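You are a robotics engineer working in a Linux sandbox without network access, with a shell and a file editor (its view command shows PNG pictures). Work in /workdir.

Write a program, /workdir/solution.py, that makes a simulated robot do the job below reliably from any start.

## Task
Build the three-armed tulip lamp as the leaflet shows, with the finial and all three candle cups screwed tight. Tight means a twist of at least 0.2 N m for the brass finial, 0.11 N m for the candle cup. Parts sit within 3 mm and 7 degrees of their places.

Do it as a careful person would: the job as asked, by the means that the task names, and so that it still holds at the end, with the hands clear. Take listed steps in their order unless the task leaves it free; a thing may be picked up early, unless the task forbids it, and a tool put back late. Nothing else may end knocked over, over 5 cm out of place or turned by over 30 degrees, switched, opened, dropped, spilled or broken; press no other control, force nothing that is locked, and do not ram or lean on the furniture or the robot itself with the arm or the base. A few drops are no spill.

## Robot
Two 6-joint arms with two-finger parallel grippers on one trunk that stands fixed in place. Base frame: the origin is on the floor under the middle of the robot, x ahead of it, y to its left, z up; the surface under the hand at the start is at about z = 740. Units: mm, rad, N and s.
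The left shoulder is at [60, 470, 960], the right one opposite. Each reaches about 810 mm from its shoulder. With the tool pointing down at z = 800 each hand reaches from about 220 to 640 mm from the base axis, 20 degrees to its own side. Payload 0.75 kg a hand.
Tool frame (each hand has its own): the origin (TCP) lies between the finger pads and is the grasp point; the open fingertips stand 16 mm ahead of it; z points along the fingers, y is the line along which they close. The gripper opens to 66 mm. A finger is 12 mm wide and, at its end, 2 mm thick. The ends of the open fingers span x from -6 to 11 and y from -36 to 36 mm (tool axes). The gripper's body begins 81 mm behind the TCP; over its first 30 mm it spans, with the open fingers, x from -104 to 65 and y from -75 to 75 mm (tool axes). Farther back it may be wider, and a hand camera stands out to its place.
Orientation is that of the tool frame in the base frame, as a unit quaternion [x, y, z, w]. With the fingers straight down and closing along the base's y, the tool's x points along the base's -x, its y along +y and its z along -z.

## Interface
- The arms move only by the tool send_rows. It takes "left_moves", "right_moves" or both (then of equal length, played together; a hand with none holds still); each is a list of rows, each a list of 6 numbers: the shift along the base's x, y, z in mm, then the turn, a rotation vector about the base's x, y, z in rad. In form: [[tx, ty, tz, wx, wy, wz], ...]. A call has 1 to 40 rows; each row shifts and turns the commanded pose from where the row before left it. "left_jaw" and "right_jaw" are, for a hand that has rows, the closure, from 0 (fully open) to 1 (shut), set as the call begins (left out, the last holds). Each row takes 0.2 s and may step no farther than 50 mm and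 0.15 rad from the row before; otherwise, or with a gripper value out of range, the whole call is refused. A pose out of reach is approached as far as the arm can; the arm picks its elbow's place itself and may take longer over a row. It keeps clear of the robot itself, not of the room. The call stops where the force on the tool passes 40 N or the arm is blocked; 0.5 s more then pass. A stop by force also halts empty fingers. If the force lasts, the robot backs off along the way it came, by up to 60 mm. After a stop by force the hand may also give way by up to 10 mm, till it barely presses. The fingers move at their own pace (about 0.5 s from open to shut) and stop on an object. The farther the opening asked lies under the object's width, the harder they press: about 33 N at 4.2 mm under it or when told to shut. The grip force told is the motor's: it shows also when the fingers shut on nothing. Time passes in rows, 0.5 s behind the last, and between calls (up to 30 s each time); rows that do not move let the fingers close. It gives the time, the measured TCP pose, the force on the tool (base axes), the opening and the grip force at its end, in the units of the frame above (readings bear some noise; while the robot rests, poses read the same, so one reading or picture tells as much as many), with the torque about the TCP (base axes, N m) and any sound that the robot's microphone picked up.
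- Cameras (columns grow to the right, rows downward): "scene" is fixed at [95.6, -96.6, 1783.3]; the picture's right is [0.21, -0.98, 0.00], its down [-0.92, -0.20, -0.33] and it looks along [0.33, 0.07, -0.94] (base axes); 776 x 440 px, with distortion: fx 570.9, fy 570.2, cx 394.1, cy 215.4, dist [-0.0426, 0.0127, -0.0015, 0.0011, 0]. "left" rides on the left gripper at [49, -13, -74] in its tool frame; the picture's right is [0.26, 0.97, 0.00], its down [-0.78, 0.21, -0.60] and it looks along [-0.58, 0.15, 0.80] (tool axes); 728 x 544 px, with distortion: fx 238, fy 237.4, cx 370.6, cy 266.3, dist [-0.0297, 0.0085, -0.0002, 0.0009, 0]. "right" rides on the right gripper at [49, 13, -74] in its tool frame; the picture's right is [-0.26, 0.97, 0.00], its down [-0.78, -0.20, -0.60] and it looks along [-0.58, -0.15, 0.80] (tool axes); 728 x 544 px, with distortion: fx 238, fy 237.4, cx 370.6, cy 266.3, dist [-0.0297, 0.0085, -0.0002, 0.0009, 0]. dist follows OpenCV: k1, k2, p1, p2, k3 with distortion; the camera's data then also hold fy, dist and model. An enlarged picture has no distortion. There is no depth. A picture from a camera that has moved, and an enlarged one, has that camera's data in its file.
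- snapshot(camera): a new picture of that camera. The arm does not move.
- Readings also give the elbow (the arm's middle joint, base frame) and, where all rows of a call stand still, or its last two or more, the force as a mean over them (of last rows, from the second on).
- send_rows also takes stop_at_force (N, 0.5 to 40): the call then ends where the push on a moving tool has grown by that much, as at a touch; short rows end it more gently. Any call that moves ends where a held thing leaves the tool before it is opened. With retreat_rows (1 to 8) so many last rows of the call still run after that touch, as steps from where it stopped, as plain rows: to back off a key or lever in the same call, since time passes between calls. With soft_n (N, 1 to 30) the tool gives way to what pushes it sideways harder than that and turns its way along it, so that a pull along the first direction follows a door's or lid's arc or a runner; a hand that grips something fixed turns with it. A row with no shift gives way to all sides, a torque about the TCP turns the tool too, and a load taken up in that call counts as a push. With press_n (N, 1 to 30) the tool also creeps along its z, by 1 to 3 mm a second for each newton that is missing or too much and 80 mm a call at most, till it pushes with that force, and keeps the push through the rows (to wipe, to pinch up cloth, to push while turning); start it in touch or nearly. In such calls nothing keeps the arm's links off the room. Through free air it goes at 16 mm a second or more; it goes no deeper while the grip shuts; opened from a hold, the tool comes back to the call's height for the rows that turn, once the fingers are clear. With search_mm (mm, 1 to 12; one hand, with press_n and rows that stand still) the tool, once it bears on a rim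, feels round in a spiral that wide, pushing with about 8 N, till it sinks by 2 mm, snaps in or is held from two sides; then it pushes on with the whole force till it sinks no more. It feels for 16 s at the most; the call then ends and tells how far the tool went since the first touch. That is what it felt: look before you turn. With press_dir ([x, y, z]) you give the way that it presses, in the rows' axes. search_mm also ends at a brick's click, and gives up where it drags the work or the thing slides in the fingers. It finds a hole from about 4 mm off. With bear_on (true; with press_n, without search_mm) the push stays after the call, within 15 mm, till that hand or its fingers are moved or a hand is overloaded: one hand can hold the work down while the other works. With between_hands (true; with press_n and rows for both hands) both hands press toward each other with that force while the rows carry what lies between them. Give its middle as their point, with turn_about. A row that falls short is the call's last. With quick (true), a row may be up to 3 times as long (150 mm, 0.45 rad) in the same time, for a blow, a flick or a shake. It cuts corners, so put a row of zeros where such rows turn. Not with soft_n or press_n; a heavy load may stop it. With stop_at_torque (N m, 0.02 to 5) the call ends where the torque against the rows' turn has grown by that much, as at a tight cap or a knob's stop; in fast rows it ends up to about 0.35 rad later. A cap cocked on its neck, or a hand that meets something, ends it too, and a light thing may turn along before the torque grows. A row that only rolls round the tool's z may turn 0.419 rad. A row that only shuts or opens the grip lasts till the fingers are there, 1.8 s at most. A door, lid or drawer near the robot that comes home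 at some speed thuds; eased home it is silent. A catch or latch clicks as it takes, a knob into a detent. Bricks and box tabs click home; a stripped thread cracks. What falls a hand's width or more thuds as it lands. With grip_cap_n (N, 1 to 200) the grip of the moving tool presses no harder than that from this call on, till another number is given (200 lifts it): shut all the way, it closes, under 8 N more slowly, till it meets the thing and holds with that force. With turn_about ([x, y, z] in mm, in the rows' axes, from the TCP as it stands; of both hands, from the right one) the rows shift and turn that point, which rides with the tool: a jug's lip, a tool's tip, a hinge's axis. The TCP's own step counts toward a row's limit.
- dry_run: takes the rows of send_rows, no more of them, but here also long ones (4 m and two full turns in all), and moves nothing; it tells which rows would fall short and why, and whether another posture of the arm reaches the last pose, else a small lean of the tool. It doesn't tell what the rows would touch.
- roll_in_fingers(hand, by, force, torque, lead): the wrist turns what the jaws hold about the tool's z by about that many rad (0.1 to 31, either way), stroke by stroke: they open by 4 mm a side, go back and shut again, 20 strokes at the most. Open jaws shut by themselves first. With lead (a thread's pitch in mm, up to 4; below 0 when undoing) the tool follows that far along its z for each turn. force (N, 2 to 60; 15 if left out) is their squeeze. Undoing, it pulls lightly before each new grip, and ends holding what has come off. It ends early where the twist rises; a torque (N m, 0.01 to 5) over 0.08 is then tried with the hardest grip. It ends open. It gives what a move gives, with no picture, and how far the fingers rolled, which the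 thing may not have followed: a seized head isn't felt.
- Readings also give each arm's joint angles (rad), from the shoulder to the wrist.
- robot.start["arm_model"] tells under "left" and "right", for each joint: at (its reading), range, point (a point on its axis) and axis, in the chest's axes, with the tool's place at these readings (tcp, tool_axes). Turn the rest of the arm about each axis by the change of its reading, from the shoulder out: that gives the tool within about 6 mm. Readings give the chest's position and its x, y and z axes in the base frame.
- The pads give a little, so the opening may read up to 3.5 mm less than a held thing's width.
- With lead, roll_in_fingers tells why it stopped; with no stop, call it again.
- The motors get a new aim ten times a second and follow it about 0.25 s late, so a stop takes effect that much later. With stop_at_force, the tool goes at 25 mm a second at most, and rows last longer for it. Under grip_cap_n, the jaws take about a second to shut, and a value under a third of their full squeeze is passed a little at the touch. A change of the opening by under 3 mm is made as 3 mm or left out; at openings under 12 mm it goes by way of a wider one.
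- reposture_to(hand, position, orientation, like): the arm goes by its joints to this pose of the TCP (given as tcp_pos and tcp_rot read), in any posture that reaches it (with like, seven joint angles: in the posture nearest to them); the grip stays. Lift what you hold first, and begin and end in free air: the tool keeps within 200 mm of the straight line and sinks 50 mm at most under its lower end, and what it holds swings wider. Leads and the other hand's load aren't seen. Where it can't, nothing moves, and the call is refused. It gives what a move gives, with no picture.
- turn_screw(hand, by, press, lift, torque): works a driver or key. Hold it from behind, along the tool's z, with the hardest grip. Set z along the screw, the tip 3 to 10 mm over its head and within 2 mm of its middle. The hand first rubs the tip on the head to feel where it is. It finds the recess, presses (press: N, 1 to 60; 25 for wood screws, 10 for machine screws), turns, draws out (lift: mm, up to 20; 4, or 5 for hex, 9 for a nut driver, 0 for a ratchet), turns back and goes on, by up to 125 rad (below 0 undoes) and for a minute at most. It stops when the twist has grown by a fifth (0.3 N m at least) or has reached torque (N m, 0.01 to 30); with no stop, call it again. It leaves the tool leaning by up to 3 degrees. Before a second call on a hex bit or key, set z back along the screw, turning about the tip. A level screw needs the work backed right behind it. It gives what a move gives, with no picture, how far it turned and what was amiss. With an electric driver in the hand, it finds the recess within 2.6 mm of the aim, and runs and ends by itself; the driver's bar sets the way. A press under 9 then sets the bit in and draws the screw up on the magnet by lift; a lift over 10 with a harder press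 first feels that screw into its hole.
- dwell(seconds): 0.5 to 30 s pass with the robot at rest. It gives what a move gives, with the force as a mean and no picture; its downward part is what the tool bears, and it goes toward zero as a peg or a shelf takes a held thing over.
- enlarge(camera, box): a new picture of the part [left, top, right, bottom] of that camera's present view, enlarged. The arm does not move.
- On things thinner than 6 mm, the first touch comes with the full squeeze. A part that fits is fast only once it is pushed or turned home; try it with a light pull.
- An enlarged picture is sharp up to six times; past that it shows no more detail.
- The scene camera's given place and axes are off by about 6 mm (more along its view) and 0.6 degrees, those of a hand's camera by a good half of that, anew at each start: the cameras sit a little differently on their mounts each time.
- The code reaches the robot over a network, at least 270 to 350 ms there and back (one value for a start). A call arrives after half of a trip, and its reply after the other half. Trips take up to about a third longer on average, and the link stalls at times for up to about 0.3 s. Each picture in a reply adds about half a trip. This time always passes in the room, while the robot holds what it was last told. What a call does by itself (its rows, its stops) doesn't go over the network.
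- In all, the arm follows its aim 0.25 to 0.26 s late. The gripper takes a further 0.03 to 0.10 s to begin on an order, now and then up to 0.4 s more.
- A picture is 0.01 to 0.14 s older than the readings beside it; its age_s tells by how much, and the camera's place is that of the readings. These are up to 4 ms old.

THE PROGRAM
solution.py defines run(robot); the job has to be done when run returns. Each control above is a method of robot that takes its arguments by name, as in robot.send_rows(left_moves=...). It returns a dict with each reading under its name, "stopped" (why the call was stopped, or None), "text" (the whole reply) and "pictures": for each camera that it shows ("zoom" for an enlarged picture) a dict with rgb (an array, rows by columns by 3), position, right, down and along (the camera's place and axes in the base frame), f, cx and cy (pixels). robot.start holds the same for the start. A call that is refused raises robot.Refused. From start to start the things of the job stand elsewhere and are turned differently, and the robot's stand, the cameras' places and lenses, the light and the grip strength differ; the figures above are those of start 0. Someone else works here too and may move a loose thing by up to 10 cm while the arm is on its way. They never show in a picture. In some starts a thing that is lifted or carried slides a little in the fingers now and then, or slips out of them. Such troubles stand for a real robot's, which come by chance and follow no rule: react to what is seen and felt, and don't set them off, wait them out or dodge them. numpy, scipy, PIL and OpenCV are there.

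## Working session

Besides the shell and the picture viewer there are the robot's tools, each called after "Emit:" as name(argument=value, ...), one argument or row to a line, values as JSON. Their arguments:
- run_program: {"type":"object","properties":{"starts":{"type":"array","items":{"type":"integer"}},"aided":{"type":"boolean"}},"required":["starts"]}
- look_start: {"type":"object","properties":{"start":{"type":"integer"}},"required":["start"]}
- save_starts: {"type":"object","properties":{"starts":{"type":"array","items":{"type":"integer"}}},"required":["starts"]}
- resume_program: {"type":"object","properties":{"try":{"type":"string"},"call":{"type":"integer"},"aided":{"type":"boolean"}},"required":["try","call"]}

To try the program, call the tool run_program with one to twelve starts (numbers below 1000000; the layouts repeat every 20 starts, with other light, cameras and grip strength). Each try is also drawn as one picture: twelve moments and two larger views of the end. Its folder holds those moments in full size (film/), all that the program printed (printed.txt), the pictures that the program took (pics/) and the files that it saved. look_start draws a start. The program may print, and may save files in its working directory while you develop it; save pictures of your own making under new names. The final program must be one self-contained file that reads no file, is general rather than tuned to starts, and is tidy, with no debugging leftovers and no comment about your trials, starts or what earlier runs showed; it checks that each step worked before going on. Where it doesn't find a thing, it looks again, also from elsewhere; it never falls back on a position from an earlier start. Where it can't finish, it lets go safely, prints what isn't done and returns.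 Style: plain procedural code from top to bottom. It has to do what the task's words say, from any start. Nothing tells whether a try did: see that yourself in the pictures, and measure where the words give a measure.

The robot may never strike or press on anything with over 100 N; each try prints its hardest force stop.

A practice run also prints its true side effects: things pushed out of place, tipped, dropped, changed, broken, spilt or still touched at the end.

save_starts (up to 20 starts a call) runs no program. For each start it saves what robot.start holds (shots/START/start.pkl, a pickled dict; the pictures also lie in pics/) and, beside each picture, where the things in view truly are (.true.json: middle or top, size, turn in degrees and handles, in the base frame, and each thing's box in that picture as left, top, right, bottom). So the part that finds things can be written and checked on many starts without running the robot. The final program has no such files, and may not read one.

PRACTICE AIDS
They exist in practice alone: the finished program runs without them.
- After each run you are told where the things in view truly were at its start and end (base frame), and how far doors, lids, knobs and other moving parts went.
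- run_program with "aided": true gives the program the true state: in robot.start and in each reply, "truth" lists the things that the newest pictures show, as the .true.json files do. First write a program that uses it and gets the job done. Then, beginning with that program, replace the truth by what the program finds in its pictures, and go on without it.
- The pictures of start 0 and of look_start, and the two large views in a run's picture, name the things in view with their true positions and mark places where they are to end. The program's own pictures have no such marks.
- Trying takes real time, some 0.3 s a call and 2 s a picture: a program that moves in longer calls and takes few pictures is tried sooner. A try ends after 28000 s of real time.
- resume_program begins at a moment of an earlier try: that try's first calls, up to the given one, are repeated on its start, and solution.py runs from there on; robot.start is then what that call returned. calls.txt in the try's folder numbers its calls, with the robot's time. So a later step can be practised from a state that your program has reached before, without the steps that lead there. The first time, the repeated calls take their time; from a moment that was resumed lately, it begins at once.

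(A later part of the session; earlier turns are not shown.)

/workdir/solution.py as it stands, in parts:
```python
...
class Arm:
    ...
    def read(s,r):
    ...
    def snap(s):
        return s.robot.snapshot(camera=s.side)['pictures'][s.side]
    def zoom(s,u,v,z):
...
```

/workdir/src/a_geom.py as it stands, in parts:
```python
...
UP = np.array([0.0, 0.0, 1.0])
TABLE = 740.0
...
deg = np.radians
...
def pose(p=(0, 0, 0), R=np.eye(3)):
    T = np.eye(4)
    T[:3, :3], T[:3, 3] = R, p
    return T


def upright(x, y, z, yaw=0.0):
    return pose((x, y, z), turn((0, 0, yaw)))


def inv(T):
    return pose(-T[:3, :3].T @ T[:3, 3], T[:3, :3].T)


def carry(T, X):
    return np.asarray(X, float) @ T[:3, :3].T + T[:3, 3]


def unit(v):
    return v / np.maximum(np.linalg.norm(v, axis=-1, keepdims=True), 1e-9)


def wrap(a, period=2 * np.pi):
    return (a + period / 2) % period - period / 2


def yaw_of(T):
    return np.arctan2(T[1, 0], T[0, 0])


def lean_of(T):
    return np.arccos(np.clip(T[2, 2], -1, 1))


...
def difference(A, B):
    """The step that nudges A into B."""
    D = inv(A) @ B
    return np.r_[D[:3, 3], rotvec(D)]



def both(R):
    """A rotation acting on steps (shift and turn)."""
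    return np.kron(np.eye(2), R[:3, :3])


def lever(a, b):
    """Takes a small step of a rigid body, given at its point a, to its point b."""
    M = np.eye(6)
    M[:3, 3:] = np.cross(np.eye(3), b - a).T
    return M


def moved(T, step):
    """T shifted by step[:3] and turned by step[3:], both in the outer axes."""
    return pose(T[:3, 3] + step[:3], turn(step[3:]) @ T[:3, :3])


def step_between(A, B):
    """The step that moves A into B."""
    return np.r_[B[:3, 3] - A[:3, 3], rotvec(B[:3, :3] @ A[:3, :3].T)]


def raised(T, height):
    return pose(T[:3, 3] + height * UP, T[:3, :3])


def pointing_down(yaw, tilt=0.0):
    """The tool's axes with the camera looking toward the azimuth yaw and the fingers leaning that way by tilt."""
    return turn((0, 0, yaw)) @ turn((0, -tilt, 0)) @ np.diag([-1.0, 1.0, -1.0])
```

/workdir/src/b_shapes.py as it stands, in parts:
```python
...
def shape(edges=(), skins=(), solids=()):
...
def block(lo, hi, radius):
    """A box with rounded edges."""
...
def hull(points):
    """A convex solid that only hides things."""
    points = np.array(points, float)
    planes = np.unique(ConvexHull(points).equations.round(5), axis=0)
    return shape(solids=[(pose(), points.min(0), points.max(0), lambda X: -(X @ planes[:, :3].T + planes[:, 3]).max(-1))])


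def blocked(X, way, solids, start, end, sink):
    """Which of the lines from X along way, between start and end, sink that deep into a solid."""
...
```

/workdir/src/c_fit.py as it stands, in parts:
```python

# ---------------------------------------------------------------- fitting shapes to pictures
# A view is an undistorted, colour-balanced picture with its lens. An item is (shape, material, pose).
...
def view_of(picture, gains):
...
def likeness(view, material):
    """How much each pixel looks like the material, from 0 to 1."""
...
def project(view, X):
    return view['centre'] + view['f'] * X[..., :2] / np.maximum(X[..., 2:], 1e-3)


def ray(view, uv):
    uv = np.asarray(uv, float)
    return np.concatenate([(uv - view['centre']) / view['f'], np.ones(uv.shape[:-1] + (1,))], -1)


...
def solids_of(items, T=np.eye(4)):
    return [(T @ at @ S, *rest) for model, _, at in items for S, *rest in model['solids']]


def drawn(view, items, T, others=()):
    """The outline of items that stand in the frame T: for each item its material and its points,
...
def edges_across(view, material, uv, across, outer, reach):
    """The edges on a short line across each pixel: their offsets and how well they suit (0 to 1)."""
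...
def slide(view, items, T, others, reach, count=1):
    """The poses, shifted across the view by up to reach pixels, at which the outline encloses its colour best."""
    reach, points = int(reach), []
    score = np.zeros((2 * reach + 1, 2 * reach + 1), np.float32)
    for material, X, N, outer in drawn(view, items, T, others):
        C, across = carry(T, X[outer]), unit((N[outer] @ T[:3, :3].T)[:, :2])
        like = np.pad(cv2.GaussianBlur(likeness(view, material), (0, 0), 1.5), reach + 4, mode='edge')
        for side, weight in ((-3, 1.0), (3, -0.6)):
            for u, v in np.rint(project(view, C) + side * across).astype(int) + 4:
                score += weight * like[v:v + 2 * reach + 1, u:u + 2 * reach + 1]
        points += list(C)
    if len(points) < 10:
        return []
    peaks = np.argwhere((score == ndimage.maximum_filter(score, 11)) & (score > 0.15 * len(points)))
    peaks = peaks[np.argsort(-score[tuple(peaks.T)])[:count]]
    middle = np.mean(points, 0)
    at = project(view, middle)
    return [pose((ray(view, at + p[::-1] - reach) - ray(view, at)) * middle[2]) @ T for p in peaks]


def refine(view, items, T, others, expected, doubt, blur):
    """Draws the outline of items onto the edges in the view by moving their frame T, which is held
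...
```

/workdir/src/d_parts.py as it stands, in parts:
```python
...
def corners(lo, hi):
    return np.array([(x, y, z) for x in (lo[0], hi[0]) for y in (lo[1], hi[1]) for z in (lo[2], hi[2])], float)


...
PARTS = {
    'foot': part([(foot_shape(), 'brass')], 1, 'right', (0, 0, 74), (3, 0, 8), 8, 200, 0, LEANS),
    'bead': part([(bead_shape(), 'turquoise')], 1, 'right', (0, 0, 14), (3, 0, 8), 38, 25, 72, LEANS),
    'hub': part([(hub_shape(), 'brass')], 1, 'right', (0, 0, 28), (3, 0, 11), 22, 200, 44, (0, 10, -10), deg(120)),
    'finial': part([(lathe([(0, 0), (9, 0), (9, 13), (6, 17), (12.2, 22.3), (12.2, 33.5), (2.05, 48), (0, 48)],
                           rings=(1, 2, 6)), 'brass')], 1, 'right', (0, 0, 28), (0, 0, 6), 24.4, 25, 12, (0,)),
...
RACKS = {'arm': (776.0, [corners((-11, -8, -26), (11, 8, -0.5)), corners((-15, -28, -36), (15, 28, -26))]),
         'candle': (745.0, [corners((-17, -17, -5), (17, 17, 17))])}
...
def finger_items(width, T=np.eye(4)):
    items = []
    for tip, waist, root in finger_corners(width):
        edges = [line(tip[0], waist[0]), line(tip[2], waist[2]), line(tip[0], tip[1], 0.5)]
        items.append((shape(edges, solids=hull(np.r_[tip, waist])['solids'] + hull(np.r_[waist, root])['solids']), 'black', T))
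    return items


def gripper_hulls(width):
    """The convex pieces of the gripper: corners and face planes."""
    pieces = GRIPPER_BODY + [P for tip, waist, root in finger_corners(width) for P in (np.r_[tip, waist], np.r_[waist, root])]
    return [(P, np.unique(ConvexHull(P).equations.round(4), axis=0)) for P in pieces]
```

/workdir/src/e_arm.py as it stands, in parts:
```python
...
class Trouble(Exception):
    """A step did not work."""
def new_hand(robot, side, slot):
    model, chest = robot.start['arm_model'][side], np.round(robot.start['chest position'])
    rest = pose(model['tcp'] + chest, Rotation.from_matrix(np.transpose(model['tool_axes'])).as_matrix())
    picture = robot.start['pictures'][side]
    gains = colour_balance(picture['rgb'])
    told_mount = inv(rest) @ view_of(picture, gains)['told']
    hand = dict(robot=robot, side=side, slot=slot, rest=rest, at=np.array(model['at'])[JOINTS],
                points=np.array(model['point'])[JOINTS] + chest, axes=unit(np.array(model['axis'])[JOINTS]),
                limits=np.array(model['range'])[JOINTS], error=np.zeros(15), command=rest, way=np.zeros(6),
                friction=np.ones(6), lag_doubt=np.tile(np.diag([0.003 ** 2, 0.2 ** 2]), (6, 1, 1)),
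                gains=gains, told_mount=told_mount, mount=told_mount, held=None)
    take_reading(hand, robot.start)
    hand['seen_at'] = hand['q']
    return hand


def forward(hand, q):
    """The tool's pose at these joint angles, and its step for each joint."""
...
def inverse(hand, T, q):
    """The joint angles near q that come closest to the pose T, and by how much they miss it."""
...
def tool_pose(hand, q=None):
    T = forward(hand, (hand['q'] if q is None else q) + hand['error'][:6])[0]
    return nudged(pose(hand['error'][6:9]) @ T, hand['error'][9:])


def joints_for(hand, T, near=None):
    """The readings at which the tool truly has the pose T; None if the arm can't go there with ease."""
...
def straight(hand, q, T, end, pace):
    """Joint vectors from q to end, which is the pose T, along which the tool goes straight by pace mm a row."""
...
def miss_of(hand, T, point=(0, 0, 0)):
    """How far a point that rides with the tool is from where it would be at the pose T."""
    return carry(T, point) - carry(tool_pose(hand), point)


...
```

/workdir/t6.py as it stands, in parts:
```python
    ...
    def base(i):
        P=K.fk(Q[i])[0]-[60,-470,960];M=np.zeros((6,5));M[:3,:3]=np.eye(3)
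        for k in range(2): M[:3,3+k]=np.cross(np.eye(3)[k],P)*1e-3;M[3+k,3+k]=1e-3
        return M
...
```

```bash
cd /workdir && python3 - <<'E'
s=open('/workdir/src/c_fit.py').read()
s=s.replace('''    """The poses, shifted across the view by up to reach pixels, at which the outline encloses its colour best."""''','''    """The poses, shifted across the view by up to reach pixels, at which the outline encloses
    its colour best, each after its score (1 at the most)."""''')
s=s.replace('''    return [pose((ray(view, at + p[::-1] - reach) - ray(view, at)) * middle[2]) @ T for p in peaks]''','''    return [(score[tuple(p)] / len(points), pose((ray(view, at + p[::-1] - reach) - ray(view, at)) * middle[2]) @ T)
            for p in peaks]''')
s+='''

def best_fit(view, items, middle, expected, doubt, others):
    """Fits items near their expected pose, searching as widely as the doubt about it calls for."""
    at = carry(expected, middle)
    G = (expected[:3, :3] @ lever(np.zeros(3), middle)[:3])[:2] * view['f'] / max(at[2], 30)
    pixels = np.sqrt(np.linalg.eigvalsh(G @ doubt @ G.T)[-1])
    starts = [(expected, np.clip(1.5 * pixels, 2.5, 9))]
    if pixels > 4:
        starts += [(T, 5) for _, T in slide(view, items, expected, others, min(3 * pixels, 150), 2)]
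    results = [refine(view, items, T, others, expected, doubt, np.r_[np.geomspace(blur, 0.9, int(3 + blur / 2)), 0.9])
               for T, blur in starts]
    for result in results:
        result['step'] = difference(expected, result['pose'])
        result['surprise'] = np.sqrt(result['step'] @ np.linalg.solve(doubt, result['step']))
    return max(results, key=lambda result: result['share'] - 0.015 * result['surprise'])
'''
open('/workdir/src/c_fit.py','w').write(s)
E
cat > src/f_see.py <<'E'


# ---------------------------------------------------------------- keeping track of the things
# One Kalman filter holds the errors of both arms and the poses of all things, so that every
# picture places what it shows and calibrates the arm that took it.

ARM_SPREAD = np.array([0.012, 0.015, 0.015, 0.05, 0.06, 0.07, 15, 15, 15, 0.8, 0.8, 0.8, 0.003, 0.003, 0.003])
PLATFORM = ((-200, -620, 700), (170, 620, 826))
WORK_AREA = np.array([(180, -760), (760, 520)])


def new_world(robot):
    hands = {side: new_hand(robot, side, slice(15 * i, 15 * i + 15)) for i, side in enumerate(('left', 'right'))}
    doubt = np.diag(np.tile(ARM_SPREAD, 2) ** 2)
    for hand in hands.values():
        G = np.zeros((3, 30))
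        G[:, hand['slot']] = error_steps(hand)[:3]
        doubt -= doubt @ G.T @ np.linalg.solve(G @ doubt @ G.T + 6 ** 2 * np.eye(3), G @ doubt)
    return dict(hands=hands, doubt=doubt, things=[], emptied=[])


def error_steps(hand):
    """How each of the arm's errors moves its tool."""
    T, J = forward(hand, hand['q'] + hand['error'][:6])
    return np.hstack([J, np.eye(6)[:, :3], both(T)])


def camera_pose(hand, tool=None):
    return (tool_pose(hand) if tool is None else tool) @ hand['mount']


def things_of(world, state, kind=None):
    return [thing for thing in world['things'] if thing['state'] == state and kind in (None, thing['kind'])]


def cloud_of(thing):
    return carry(thing['pose'], PARTS[thing['kind']]['cloud'])


def middle_of(thing):
    return carry(thing['pose'], PARTS[thing['kind']]['middle'])


def enter(world, kind, state, T, spread, base=None):
    """Adds a thing that is known to within spread, either by itself or on a base that it moves with."""
    doubt, n = world['doubt'], len(world['doubt'])
    G = np.zeros((6, n))
    if base is not None:
        G[:, base['slot']] = lever(base['pose'][:3, 3], T[:3, 3])
    world['doubt'] = np.block([[doubt, doubt @ G.T], [G @ doubt, G @ doubt @ G.T + np.diag(np.square(spread))]])
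    thing = dict(kind=kind, state=state, pose=T, slot=slice(n, n + 6))
    world['things'].append(thing)
    return thing


def forget(world, thing):
    world['things'] = [other for other in world['things'] if other is not thing]
    gone = thing['slot']
    world['doubt'] = np.delete(np.delete(world['doubt'], gone, 0), gone, 1)
    for other in world['things']:
        if other['slot'].start > gone.start:
            other['slot'] = slice(other['slot'].start - 6, other['slot'].stop - 6)


def jolt(world, things, shift, twist):
    """These things may have slid and turned on the table together."""
    G = np.zeros((len(world['doubt']), 6))
    for thing in things:
        G[thing['slot']] = lever(things[0]['pose'][:3, 3], thing['pose'][:3, 3])
    world['doubt'] += G @ np.diag(np.square([shift, shift, 0, 0, 0, twist])) @ G.T


def racks(world):
    """The corners of the racks' blocks, each with the pose that it stands in."""
    stands = world['emptied'] + [thing for thing in things_of(world, 'loose') if thing['kind'] in RACKS]
    return [(P, thing['pose']) for thing in stands for P in RACKS[thing['kind']][1]]


def scenery(world, hand, tool=None, without=None):
    """Everything that may hide a thing from this hand's camera, in that camera's frame."""
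    back, to_tool = inv(camera_pose(hand, tool)), inv(hand['mount'])
    items = finger_items(hand['width'], to_tool)
    items += [(hull(P), 'wood', back @ T) for P, T in racks(world) + [(corners(*PLATFORM), pose())]]
    placed = [(thing, back @ thing['pose']) for thing in world['things']]
    if hand['held']:
        placed.append((hand['held'], to_tool @ hand['held']['grip']))
    return items + [(s, m, T) for thing, T in placed if thing is not without for s, m, _ in PARTS[thing['kind']]['items']]


def photograph(world, hand, points=None, margin=10.0):
    """A new view: the whole picture, or enlarged around these points of the room."""
    robot, side = hand['robot'], hand['side']
    if points is None:
        picture = robot.snapshot(camera=side)['pictures'][side]
    else:
        lens, C = hand['lens'], carry(inv(camera_pose(hand)), points)
        uv = np.clip(project(lens, C), 0, lens['size'])
        scale = lens['f'] / max(np.median(C[:, 2]), 40)
        part_of = np.clip(((np.ptp(uv, axis=0) + 2 * margin * scale) / lens['size']).max(), max(0.2, scale / 7), 0.9)
        size = np.rint(part_of * lens['size'])
        corner = np.clip(np.rint((uv.min(0) + uv.max(0) - size) / 2), 0, lens['size'] - size)
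        picture = robot.enlarge(camera=side, box=[int(v) for v in np.r_[corner, corner + size]])['pictures']['zoom']
    view = view_of(picture, hand['gains'])
    hand['q'] = inverse(hand, view['told'] @ inv(hand['told_mount']), hand['q'])[0]
    keep = np.exp(-np.linalg.norm((hand['q'] - hand['seen_at']) * (1, 1, 1, 0.5, 0.5, 0.3)))
    hand['seen_at'] = hand['q']
    rest = slice(hand['slot'].start + 9, hand['slot'].stop)
    hand['error'][9:] *= keep
    world['doubt'][rest] *= keep
    world['doubt'][:, rest] *= keep
    world['doubt'][rest, rest] += (1 - keep ** 2) * np.diag(ARM_SPREAD[9:] ** 2)
    return view


def find_mount(hand, views):
    """The camera's true place on the gripper, from where it sees the fingers."""
    told, doubt = inv(hand['told_mount']), np.diag(np.square([3, 3, 4.5, 0.007, 0.007, 0.007]))
    results = [refine(view, finger_items(hand['width']), told, (), told, doubt, (16, 12, 8, 6, 4, 2, 1.3, 1)) for view in views]
    hand['mount'] = inv(max(results, key=lambda result: result['share'])['pose'])


def fit_noise(view, T, middle):
    """What a fit of a thing at the pose T is off by even in a perfect picture."""
    at = carry(T, middle)
    along, distance = unit(at) @ T[:3, :3], np.linalg.norm(at)
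    noise = np.diag(np.square([0.06 + 0.3 * distance / view['f']] * 3 + [0.008] * 3))
    noise[:3, :3] += np.outer(along, along) * (0.005 * distance) ** 2
    return lever(middle, np.zeros(3)) @ noise @ lever(middle, np.zeros(3)).T


def match(world, hand, view, thing):
    """Fits a thing near where it is expected in the view."""
    part, T = PARTS[thing['kind']], thing['pose']
    expected = inv(camera_pose(hand)) @ T
    G = np.zeros((6, len(world['doubt'])))
    G[:, thing['slot']] = np.eye(6)
    G[:, hand['slot']] = -lever(tool_pose(hand)[:3, 3], T[:3, 3]) @ error_steps(hand)
    G = both(T).T @ G
    doubt = G @ world['doubt'] @ G.T + fit_noise(view, expected, part['middle'])
    result = best_fit(view, part['items'], part['middle'], expected, doubt, scenery(world, hand, without=thing))
    return dict(result, G=G, doubt=doubt)


def learn(world, result):
    hold = np.linalg.inv(result['doubt'])
    spread = world['doubt'] @ result['G'].T
    change = spread @ hold @ result['step']
    world['doubt'] -= spread @ (hold - hold @ np.linalg.solve(result['information'] + hold, hold)) @ spread.T
    world['doubt'] = (world['doubt'] + world['doubt'].T) / 2
    for hand in world['hands'].values():
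        hand['error'] += change[hand['slot']]
    for thing in world['things']:
        thing['pose'] = moved(thing['pose'], change[thing['slot']])


def observe(world, hand, view, thing, least=0.4):
    """Looks for a thing where it is expected and learns from it; tells whether it is there."""
    result = match(world, hand, view, thing)
    found = result['count'] >= 30 and result['share'] >= least and result['surprise'] < 6
    if found:
        learn(world, result)
    return found


def visible(world, hand, view, thing, tool=None):
    """The share of a thing's outline that is neither hidden nor outside the picture."""
    items, T = PARTS[thing['kind']]['items'], inv(camera_pose(hand, tool)) @ thing['pose']
    if carry(T, PARTS[thing['kind']]['middle'])[2] < 40:
        return 0.0
    seen = sum(len(X) for _, X, _, _ in drawn(view, items, T, scenery(world, hand, tool, thing)))
    return seen and seen / sum(len(X) for _, X, _, _ in drawn(dict(view, f=1.0, centre=view['size'] / 2), items, T))


def review(world, hand, view):
    """Checks the things nearby against a whole picture, and forgets loose ones that are gone."""
    eye = camera_pose(hand)[:3, 3]
    for thing in sorted(world['things'], key=lambda thing: np.linalg.norm(middle_of(thing) - eye)):
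        if np.linalg.norm(middle_of(thing) - eye) < 380 and visible(world, hand, view, thing) > 0.7:
            if not observe(world, hand, view, thing, 0.3) and thing['state'] == 'loose':
                forget(world, thing)


def missing(world, kind):
    held = sum(bool(hand['held']) and hand['held']['kind'] == kind for hand in world['hands'].values())
    return PARTS[kind]['count'] - held - sum(thing['kind'] == kind for thing in world['things'])


def standing_spread(kind):
    give = 0.02 if kind in RACKS else 0.002
    return 20, 20, 0.5 if kind in RACKS else 0.1, give, give, 0.2 if PARTS[kind]['period'] else 0.001


def guesses(world, hand, view, kind, way):
    """Poses of a part of this kind near where a line of sight points, each after its score."""
    part, camera, others = PARTS[kind], camera_pose(hand), scenery(world, hand)
    z = RACKS[kind][0] if kind in RACKS else TABLE
    way = camera[:3, :3] @ way
    distance = (z + part['middle'][2] - camera[2, 3]) / min(way[2], -0.01)
    at = camera[:3, 3] + distance * way
    if way[2] > -0.55 or distance > 420 or (at[:2] < WORK_AREA[0]).any() or (at[:2] > WORK_AREA[1]).any():
        return []
    out = []
    for yaw in np.arange(0, part['period'] or 0.1, deg(15)):
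        T = inv(camera) @ upright(*at, yaw) @ pose(-part['middle'])
        for score, T in slide(view, part['items'], T, others, (12 + part['radius']) * view['f'] / distance):
            middle = carry(camera @ T, part['middle']) - camera[:3, 3]
            middle = camera[:3, 3] + middle * (at[2] - camera[2, 3]) / middle[2]
            out.append((score, kind, upright(*middle, yaw) @ pose(-part['middle'])))
    return sorted(out, key=lambda guess: -guess[0])[:2]


def confirm(world, hand, view, candidates):
    """Tries candidates against an enlarged picture and takes the best for a new thing if it fits well."""
    plausible = []
    for _, kind, T in candidates:
        thing = enter(world, kind, 'loose', T, standing_spread(kind))
        result = match(world, hand, view, thing)
        if result['share'] > 0.3 and visible(world, hand, view, thing) > 0.6:
            if PARTS[kind]['period']:
                thing['pose'] = T @ upright(0, 0, 0, result['step'][5])
            plausible.append(thing)
        forget(world, thing)
    if not plausible:
        return
    close, best = photograph(world, hand, np.vstack([cloud_of(thing) for thing in plausible]), 20), (0.5, None)
    for guess in plausible:
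        thing = enter(world, guess['kind'], 'loose', guess['pose'], standing_spread(guess['kind']))
        result = match(world, hand, close, thing)
        forget(world, thing)
        if result['surprise'] < 5 and result['share'] > best[0]:
            best = result['share'], thing, result
    if best[1]:
        enter(world, best[1]['kind'], 'loose', best[1]['pose'], standing_spread(best[1]['kind']))
        learn(world, best[2])


def search(world, hand, view, kinds):
    """Looks in a whole picture for missing parts, wherever their colour shows and no known thing explains it."""
    for material in dict.fromkeys(PARTS[kind]['material'] for kind in kinds if missing(world, kind)):
        like = cv2.GaussianBlur(likeness(view, material), (0, 0), 4)
        seeds = np.argwhere((like == ndimage.maximum_filter(like, 25)) & (like > 0.4))
        mass = cv2.GaussianBlur(like, (0, 0), 15)
        tried = []
        for seed in seeds[np.argsort(-mass[tuple(seeds.T)])]:
            way = unit(ray(view, seed[::-1]))
            if any(np.linalg.norm(seed - other) < 14 for other in tried):
                continue
            tried.append(seed)
            if blocked(np.zeros((1, 3)), way[None], solids_of(scenery(world, hand)), 5, 600, 0)[0]:
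                continue
            candidates = [guess for kind in kinds if PARTS[kind]['material'] == material and missing(world, kind)
                          for guess in guesses(world, hand, view, kind, way) if guess[0] > 0.4 and vacant(world, *guess[1:])]
            confirm(world, hand, view, sorted(candidates, key=lambda guess: -guess[0])[:3])


def vacant(world, kind, T):
    middle = carry(T, PARTS[kind]['middle'])
    return all(np.linalg.norm(cloud_of(thing) - middle, axis=1).min() > 14 and
               np.linalg.norm((middle_of(thing) - middle)[:2]) > 22 for thing in world['things'])
E
python3 - <<'E'
s=open('/workdir/src/e_arm.py').read()
s=s.replace('''    told_mount = inv(rest) @ view_of(picture, gains)['told']
''','''    view = view_of(picture, gains)
    told_mount = inv(rest) @ view['told']
''').replace('''gains=gains, told_mount=told_mount, mount=told_mount, held=None)''','''gains=gains, lens={key: view[key] for key in ('f', 'centre', 'size')},
                told_mount=told_mount, mount=told_mount, held=None)''')
open('/workdir/src/e_arm.py','w').write(s)
E
cat > src/g_plan.py <<'E'


# ---------------------------------------------------------------- planning moves

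def box_cloud(lo, hi, gap):
    axes = [np.linspace(a, b, int((b - a) / gap) + 2) for a, b in zip(lo, hi)]
    return np.stack(np.meshgrid(*axes), -1).reshape(-1, 3)


def obstacles(world, without=()):
    """Points on everything that the hand must keep clear of: things, racks, the leaflet and the robot's platform."""
    clouds = [cloud_of(thing) for thing in world['things'] if not any(thing is other for other in without)]
    clouds += [carry(T, box_cloud(P.min(0), P.max(0), 9)) for P, T in racks(world)]
    (_, y0, _), (x1, y1, z1) = PLATFORM
    clouds += [box_cloud((x1 - 90, y0, z1), (x1, y1, z1), 12), box_cloud((x1, y0, TABLE), (x1, y1, z1), 12)]
    candles = [thing['pose'][:3, 3] for thing in world['emptied'] + things_of(world, 'loose') if thing['kind'] == 'candle']
    if candles:
        x, y, _ = np.median(candles, 0)
        board = box_cloud((x + 65, y - 230, TABLE), (x + 65, y + 200, TABLE + 340), 14)
        clouds.append(board + np.outer(board[:, 2] - TABLE, (0.38, 0, 0)))
    return np.vstack(clouds)


def clearance(hulls, T, points):
    """The gap between the gripper at the pose T and the nearest of the points, up to 40 mm."""
    X, gap = carry(inv(T), points), 40.0
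    X = X[np.linalg.norm(X, axis=1) < 260]
    for P, planes in hulls:
        near = X[((X > P.min(0) - gap) & (X < P.max(0) + gap)).all(1)]
        if len(near):
            gap = min(gap, (near @ planes[:, :3].T + planes[:, 3]).max(1).min())
    return gap


def lowest(hulls, T):
    return min(carry(T, P)[:, 2].min() for P, _ in hulls)


def moving_hulls(hand):
    hulls = gripper_hulls(hand['width'])
    if hand['held']:
        P = carry(hand['held']['grip'], PARTS[hand['held']['kind']]['cloud'])
        hulls.append((P, ConvexHull(P).equations))
    return hulls


def awkwardness(hand, T, rise, hulls, points):
    """How unwelcome it is to bring the tool down by rise to the pose T; infinite if that can't be done."""
    gap = min(clearance(hulls, raised(T, h), points) for h in np.linspace(0, rise, 4))
    low = joints_for(hand, T) if gap > 1.5 and lowest(hulls, T) > TABLE + 1.5 else None
    high = None if low is None else joints_for(hand, raised(T, rise), low)
    if high is None:
        return np.inf
    stretch = max(0.95 - min(low[2], high[2]), 0)
    strain = max(abs(low[5]) - 2.5, 0) + max(low[4] - 2.0, 0) + max(0.7 - high[4], 0)
    return 40 / (gap + 2) + 20 * stretch ** 2 + 4 * strain + 0.5 * abs(low[3]) + 0.1 * abs(low[5])


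def holding(kind, yaw, tilt):
    """The tool's pose in the frame of a part that it holds."""
    R = pointing_down(yaw, tilt)
    return pose(PARTS[kind]['grip'] - R @ PARTS[kind]['pad'], R)


def opening_for(kind):
    return min(66.0, PARTS[kind]['width'] + 20)


def release_for(kind):
    return min(66.0, PARTS[kind]['width'] + 11)


def spins(kind):
    """The turns about its axis that leave a part as it was."""
    return np.arange(0, 2 * np.pi - 0.01, PARTS[kind]['period'] or deg(15))


def grips_for(world, hand, thing, goal=None, rise=0.0):
    """The ways to hold a thing in which it can be picked up and lowered by rise to the goal, best first."""
    kind, points, out = thing['kind'], obstacles(world, [thing]), []
    yaws = (0, np.pi) if kind == 'arm' else np.arange(0, 2 * np.pi - 0.01, deg(15))
    wide, narrow = gripper_hulls(opening_for(kind)), gripper_hulls(release_for(kind))
    for tilt in PARTS[kind]['tilts']:
        if out and 5 * abs(tilt) > min(cost for cost, _ in out):
            break
        grips = [holding(kind, yaw, tilt) for yaw in yaws]
        picks = [awkwardness(hand, thing['pose'] @ G, 60, wide, points) for G in grips]
        places = [0 if goal is None else awkwardness(hand, goal @ G, rise, narrow, points) for G in grips]
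        for yaw, G, cost in zip(yaws, grips, picks):
            alike = [c for other, c in zip(yaws, places) if abs(wrap(other - yaw - spins(kind))).min() < 0.01]
            out.append((cost + min(alike) + 5 * abs(tilt) + (3 * yaw if kind == 'arm' else 0), G))
    return [G for cost, G in sorted(out, key=lambda option: option[0]) if np.isfinite(cost)]


def best_spin(world, hand, goal, rise):
    """The turn about its axis in which the held part is best lowered to the goal."""
    kind, back = hand['held']['kind'], inv(hand['held']['grip'])
    points, hulls = obstacles(world), gripper_hulls(release_for(kind))
    costs = [awkwardness(hand, goal @ upright(0, 0, 0, spin) @ back, rise, hulls, points) for spin in spins(kind)]
    if not np.isfinite(min(costs)):
        raise Trouble(f'the {kind} is held so that it cannot be put in its place')
    return upright(0, 0, 0, spins(kind)[np.argmin(costs)])


def within_reach(hand, T, near):
    """The pose T and its joints, drawn toward the shoulder as far as needed to reach it."""
    outward = unit((T[:3, 3] - hand['points'][1]) * (1, 1, 0))
    for shift in (0, -15, 15, -30, 30, -50, 50, -80, -120):
        at = pose(shift * outward) @ T
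        q = joints_for(hand, at, near)
        if q is not None:
            return at, q
    return None, None


def travel(world, hand, T):
    """Takes the tool to the pose T: up, across and down, as low as is clear of everything."""
    start, end = tool_pose(hand), joints_for(hand, T)
    if end is None:
        raise Trouble(f"the {hand['side']} hand can't reach {T[:3, 3].round()}")
    points, hulls = obstacles(world), moving_hulls(hand)
    wanted = min(14, clearance(hulls, start, points) - 1, clearance(hulls, T, points) - 1)
    level = max(start[2, 3], T[2, 3])
    if np.linalg.norm(T[:3, 3] - start[:3, 3]) > 90:
        level = max(level, *(TABLE + 115 + at[2, 3] - lowest(hulls, at) for at in (start, T)))
    best, pace = (-np.inf, None), 18.0 if hand['held'] else 25.0
    for z in np.arange(level, max(level + 1, 1130), 18):
        up, over = within_reach(hand, raised(start, z - start[2, 3]), hand['q']), within_reach(hand, raised(T, z - T[2, 3]), end)
        if up[1] is None or over[1] is None:
            continue
        path = [hand['q']]
        for at, q in (up, over, (T, end)):
            if abs(q - path[-1]).max() > 0.003:
                path += straight(hand, path[-1], at, q, pace)
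        gap = min(clearance(hulls, tool_pose(hand, q), points) for q in path + [(a + b) / 2 for a, b in zip(path, path[1:])])
        best = max(best, (gap, path[1:] or [end]), key=lambda option: option[0])
        if gap >= wanted:
            break
    if best[0] < min(wanted, 3):
        raise Trouble(f"the {hand['side']} hand finds no clear way to {T[:3, 3].round()}")
    follow(hand, best[1])


def vantage(world, hand, T, targets):
    """A pose near T, and no lower, from which the camera sees the targets well."""
    points, hulls = obstacles(world), moving_hulls(hand)
    ahead, aside = unit(-T[:3, 0] * (1, 1, 0)), unit(T[:3, 1] * (1, 1, 0))
    options = []
    for rise in (0, 20, 45):
        for shift in (0 * ahead, 20 * ahead, 40 * ahead, 60 * ahead, 25 * aside, -25 * aside):
            at = pose(shift + rise * UP) @ T
            if clearance(hulls, at, points) > 5 and joints_for(hand, at) is not None:
                seen = np.mean([visible(world, hand, hand['lens'], thing, at) for thing in targets])
                options.append((seen - 0.004 * np.linalg.norm(shift) - 0.004 * rise, at))
    return max(options, key=lambda option: option[0])[1] if options else T


def park(world, hand):
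    T = pose((310, 410 * np.sign(hand['points'][1, 1]), 1000), pointing_down(0))
    if np.linalg.norm(miss_of(hand, T)) > 30:
        travel(world, hand, T)


def take_turn(world, side):
    """Parks the other hand and gives this one."""
    for hand in world['hands'].values():
        if hand['side'] != side:
            park(world, hand)
    return world['hands'][side]
E
cat > src/h_job.py <<'E'


# ---------------------------------------------------------------- the job

# Where the hands look from: x, y (mirrored for the left hand), z, azimuth and tilt in degrees.
LOOKOUTS = [(360, -200, 960, 50, 0), (300, -330, 960, 0, 0), (450, -330, 980, 0, -10), (330, -480, 960, -40, 0),
            (330, -100, 960, 60, -10), (470, -170, 990, 20, -10), (480, -500, 980, -20, 0), (300, -380, 960, 110, -10),
            (280, -230, 960, -60, 0), (540, -330, 990, 40, 10)]


def lookout(world, hand, k):
    x, y, z, yaw, tilt = LOOKOUTS[k]
    mirror = -np.sign(hand['points'][1, 1])
    travel(world, hand, pose((x, mirror * y, z), pointing_down(deg(mirror * yaw), deg(tilt))))
    return photograph(world, hand)


def survey(world, side, kinds, least=0):
    """Looks round until no part of these kinds is missing."""
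    hand = take_turn(world, side)
    for k in range(len(LOOKOUTS)):
        if k >= least and not any(missing(world, kind) for kind in kinds):
            break
        view = lookout(world, hand, k)
        review(world, hand, view)
        search(world, hand, view, kinds)


def run(robot):
    world = new_world(robot)
    for side in ('right', 'left'):
        hand = take_turn(world, side)
        find_mount(hand, [lookout(world, hand, k) for k in (1, 0)])
        survey(world, side, [kind for kind in PARTS if PARTS[kind]['side'] == side], 5)
    report(world)
E
cat > src/z_dev.py <<'E'


# ================================================================ development only
import pickle as _pk, time as _tm, os as _os, traceback as _tb
_D = dict(n=0, t=0.0, shots=0, log=None, sheet=[])
def _p(*a):
    if _D['log'] is None: _D['log'] = open('dev.txt', 'w')
    print('[%d %.0fs]' % (_D['n'], _D['t']), *a, file=_D['log'], flush=True)
def _f(v, n=1): return '(' + ' '.join('%.*f' % (n, x) for x in np.ravel(v)) + ')'
def _s(v): return _f(v[:3], 2) + _f(np.array(v[3:]) * 1000, 0)
class _Log:
    def __init__(s, robot):
        s._r = robot; s.start = robot.start; s.Refused = robot.Refused; s.f = open('log.pkl', 'wb')
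    def __getattr__(s, name):
        fn = getattr(s._r, name)
        def call(**kw):
            _D['n'] += 1
            r = fn(**kw); _D['t'] = r.get('t', _D['t'])
            if name in ('snapshot', 'enlarge'): _D['pic'] = next(iter(r['pictures'].values()))
            _pk.dump((_D['n'], name, kw, {k: v for k, v in r.items() if k != 'pictures'}), s.f); s.f.flush()
            odd = [k for k in r if ' ' in k and 'joint' not in k and 'chest' not in k]
            if odd or r.get('stopped'): _p('REPLY', name, r.get('stopped'), {k: r[k] for k in odd})
            return r
        return call
def _overlay(view, items, T, others, label):
    im = np.clip(view['image'][..., ::-1], 0, 255).astype(np.uint8)
    d = drawn(view, items, T, others)
    if not d: return
    uv = np.vstack([project(view, carry(T, X)) for _, X, _, _ in d])
    lo = np.maximum(uv.min(0) - 20, 0).astype(int); hi = np.minimum(uv.max(0) + 20, view['size']).astype(int)
    k = 400 / (hi - lo).max(); im = cv2.resize(im[lo[1]:hi[1], lo[0]:hi[0]], None, fx=k, fy=k, interpolation=cv2.INTER_CUBIC)
    for m, X, N, outer in d:
        uv = project(view, carry(T, X)); o, s = edges_across(view, m, uv, unit((N @ T[:3, :3].T)[:, :2]), outer, 3)
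        for p, g in zip(uv, (s * np.exp(-0.5 * (o / 1.2) ** 2)).max(1)):
            cv2.circle(im, tuple(int(x) for x in np.rint(((p - lo + 0.5) * k - 0.5) * 16)), 15, (255, 0, 0) if g > 0.2 else (0, 0, 255), -1, cv2.LINE_AA, 4)
    out = np.zeros((400, 400, 3), np.uint8); im = im[::-1, ::-1][:400, :400]; out[:im.shape[0], :im.shape[1]] = im
    cv2.putText(out, label, (2, 13), 0, 0.45, (0, 255, 255), 1)
    _os.makedirs('fits', exist_ok=True); _D['shots'] += 1
    cv2.imwrite('fits/%04d_%s.jpg' % (_D['shots'], '_'.join(label.split()[:2])), out)
_best_fit = best_fit
def best_fit(view, items, middle, expected, doubt, others):
    r = _best_fit(view, items, middle, expected, doubt, others)
    kind = next((k for k in PARTS if PARTS[k]['items'] is items), '?')
    import sys
    who = sys._getframe(1).f_code.co_name
    if who == 'match': who = sys._getframe(2).f_code.co_name
    if who == 'observe': who = sys._getframe(3).f_code.co_name
    label = '%d %s %s z%.1f sh%.2f n%d su%.1f' % (_D['n'], kind, who, view['f'] / 238, r['share'], r['count'], r['surprise'])
    _p('   fit#%d' % (_D['shots'] + 1), label, _s(r['step']))
    _overlay(view, items, r['pose'], others, label)
    return r
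_follow = follow
def follow(hand, path, free=True):
    _follow(hand, path, free)
    T = tool_pose(hand, path[-1])
    _p('  move', hand['side'][0], len(path), 'free' if free else 'touch', _f(T[:3, 3]), 'miss', _s(step_between(tool_pose(hand), T)), 'F', _f(hand.get('force', [0]), 0))
_take_reading = take_reading
def take_reading(hand, reply):
    _take_reading(hand, reply); hand['force'] = reply[hand['side'] + '_ft_force']
def report(world):
    for hand in world['hands'].values():
        _p(hand['side'], 'error', _f(hand['error'][:6] * 1000, 0), _f(hand['error'][6:9]), _s(hand['error'][9:]), 'friction', _f(hand['friction'], 2), 'mount', _s(difference(hand['told_mount'], hand['mount'])))
    for t in world['things']:
        _p(t['kind'], t['state'], _f(middle_of(t)), 'z %.1f yaw %.0f lean %.1f' % (t['pose'][2, 3], np.degrees(yaw_of(t['pose'])), np.degrees(lean_of(t['pose']))))
    print('missing', {k: missing(world, k) for k in PARTS if missing(world, k)}, 't', _D['t'], 'calls', _D['n'], 'cpu', round(_tm.process_time()))
def _save(world, tag):
    w = dict(world, hands={s: dict(h, robot=None) for s, h in world['hands'].items()})
    _pk.dump(w, open('state_%04d_%s.pkl' % (_D['n'], tag), 'wb'))
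_run = run
def run(robot):
    try:
        _run(_Log(robot))
    except Exception:
        _p(_tb.format_exc()); print(_tb.format_exc()[-700:])
E
cat > build.sh <<'E'
#!/bin/bash
# usage: build.sh [final]
cd /workdir/src
cat a_geom.py b_shapes.py c_fit.py d_parts.py e_arm.py f_see.py g_plan.py h_job.py > ../solution.py
if [ "$1" != final ]; then cat z_dev.py $1 >> ../solution.py; fi
cd .. && python3 -c "import solution" && rm -rf __pycache__ && wc -l solution.py
E
chmod +x build.sh && ./build.sh
```

```text
1269 solution.py
```

Emit:
run_program(
  starts=[0,3],
)

```text
start 0: the program ran to its end; ended at 156 s after 68 calls; force stops 0; side effects: none; picture: runs/011_start0/film.png
truly, at the start (base frame, mm): lamp foot middle [390.0, -103.0, 806.0], turned -58.0 degrees; turquoise bead middle [220.0, -253.0, 754.0], turned -97.0 degrees; lamp hub middle [286.0, -383.0, 756.0], turned -64.0 degrees; lamp arm middle [260.0, 165.0, 782.0], turned -90.0 degrees; drip pan middle [450.0, 63.0, 746.0], turned -98.0 degrees; short candle middle [530.0, 240.0, 780.0], turned -90.0 degrees; tulip shade middle [609.0, -256.0, 790.0], turned -112.0 degrees; lamp arm middle [315.0, 165.0, 782.0], turned -90.0 degrees; drip pan middle [434.0, 165.0, 746.0], turned -91.0 degrees; short candle middle [530.0, 180.0, 780.0], turned -90.0 degrees; tulip shade middle [484.0, -261.0, 790.0], turned -59.0 degrees; lamp arm middle [370.0, 165.0, 782.0], turned -90.0 degrees; drip pan middle [437.0, 309.0, 746.0], turned -114.0 degrees; short candle middle [530.0, 120.0, 780.0], turned -90.0 degrees; tulip shade middle [496.0, -455.0, 790.0], turned -88.0 degrees; brass finial middle [266.0, -463.0, 764.0], turned -77.0 degrees
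truly, at the end (base frame, mm): lamp foot middle [390.0, -103.0, 806.0], turned -58.0 degrees; turquoise bead middle [220.0, -253.0, 754.0], turned -97.0 degrees; lamp hub middle [286.0, -383.0, 756.0], turned -64.0 degrees; lamp arm middle [260.0, 165.0, 782.0], turned -90.0 degrees; drip pan middle [450.0, 63.0, 746.0], turned -98.0 degrees; short candle middle [530.0, 240.0, 780.0], turned -90.0 degrees; tulip shade middle [609.0, -256.0, 790.0], turned -112.0 degrees; lamp arm middle [315.0, 165.0, 782.0], turned -90.0 degrees; drip pan middle [434.0, 165.0, 746.0], turned -91.0 degrees; short candle middle [530.0, 180.0, 780.0], turned -90.0 degrees; tulip shade middle [484.0, -261.0, 790.0], turned -59.0 degrees; lamp arm middle [370.0, 165.0, 782.0], turned -90.0 degrees; drip pan middle [437.0, 309.0, 746.0], turned -114.0 degrees; short candle middle [530.0, 120.0, 780.0], turned -90.0 degrees; tulip shade middle [496.0, -455.0, 790.0], turned -88.0 degrees; brass finial middle [266.0, -463.0, 764.0], turned -77.0 degrees
missing {'shade': 3} t 152.2 calls 68 cpu 48

start 3: the program ran to its end; ended at 193 s after 93 calls; force stops 0; side effects: none; picture: runs/011_start3/film.png
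truly, at the start (base frame, mm): lamp foot middle [381.0, -58.0, 806.0], turned -75.0 degrees; turquoise bead middle [233.0, -209.0, 754.0], turned -115.0 degrees; lamp hub middle [260.0, -403.0, 756.0], turned -77.0 degrees; lamp arm middle [210.0, 165.0, 782.0], turned -90.0 degrees; drip pan middle [413.0, 111.0, 746.0], turned -85.0 degrees; short candle middle [480.0, 240.0, 780.0], turned -90.0 degrees; tulip shade middle [524.0, -257.0, 790.0], turned -114.0 degrees; lamp arm middle [265.0, 165.0, 782.0], turned -90.0 degrees; drip pan middle [414.0, 196.0, 746.0], turned -97.0 degrees; short candle middle [480.0, 180.0, 780.0], turned -90.0 degrees; tulip shade middle [557.0, -366.0, 790.0], turned -60.0 degrees; lamp arm middle [320.0, 165.0, 782.0], turned -90.0 degrees; drip pan middle [356.0, 311.0, 746.0], turned -97.0 degrees; short candle middle [480.0, 120.0, 780.0], turned -90.0 degrees; tulip shade middle [441.0, -461.0, 790.0], turned -90.0 degrees; brass finial middle [211.0, -473.0, 764.0], turned -98.0 degrees
truly, at the end (base frame, mm): lamp foot middle [381.0, -58.0, 806.0], turned -75.0 degrees; turquoise bead middle [233.0, -209.0, 754.0], turned -115.0 degrees; lamp hub middle [260.0, -403.0, 756.0], turned -77.0 degrees; lamp arm middle [210.0, 165.0, 782.0], turned -90.0 degrees; drip pan middle [413.0, 111.0, 746.0], turned -85.0 degrees; short candle middle [480.0, 240.0, 780.0], turned -90.0 degrees; tulip shade middle [524.0, -257.0, 790.0], turned -114.0 degrees; lamp arm middle [265.0, 165.0, 782.0], turned -90.0 degrees; drip pan middle [414.0, 196.0, 746.0], turned -97.0 degrees; short candle middle [480.0, 180.0, 780.0], turned -90.0 degrees; tulip shade middle [557.0, -366.0, 790.0], turned -60.0 degrees; lamp arm middle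 [320.0, 165.0, 782.0], turned -90.0 degrees; drip pan middle [356.0, 311.0, 746.0], turned -97.0 degrees; short candle middle [480.0, 120.0, 780.0], turned -90.0 degrees; tulip shade middle [441.0, -461.0, 790.0], turned -90.0 degrees; brass finial middle [211.0, -473.0, 764.0], turned -98.0 degrees
missing {'shade': 3} t 183.2 calls 93 cpu 82
```

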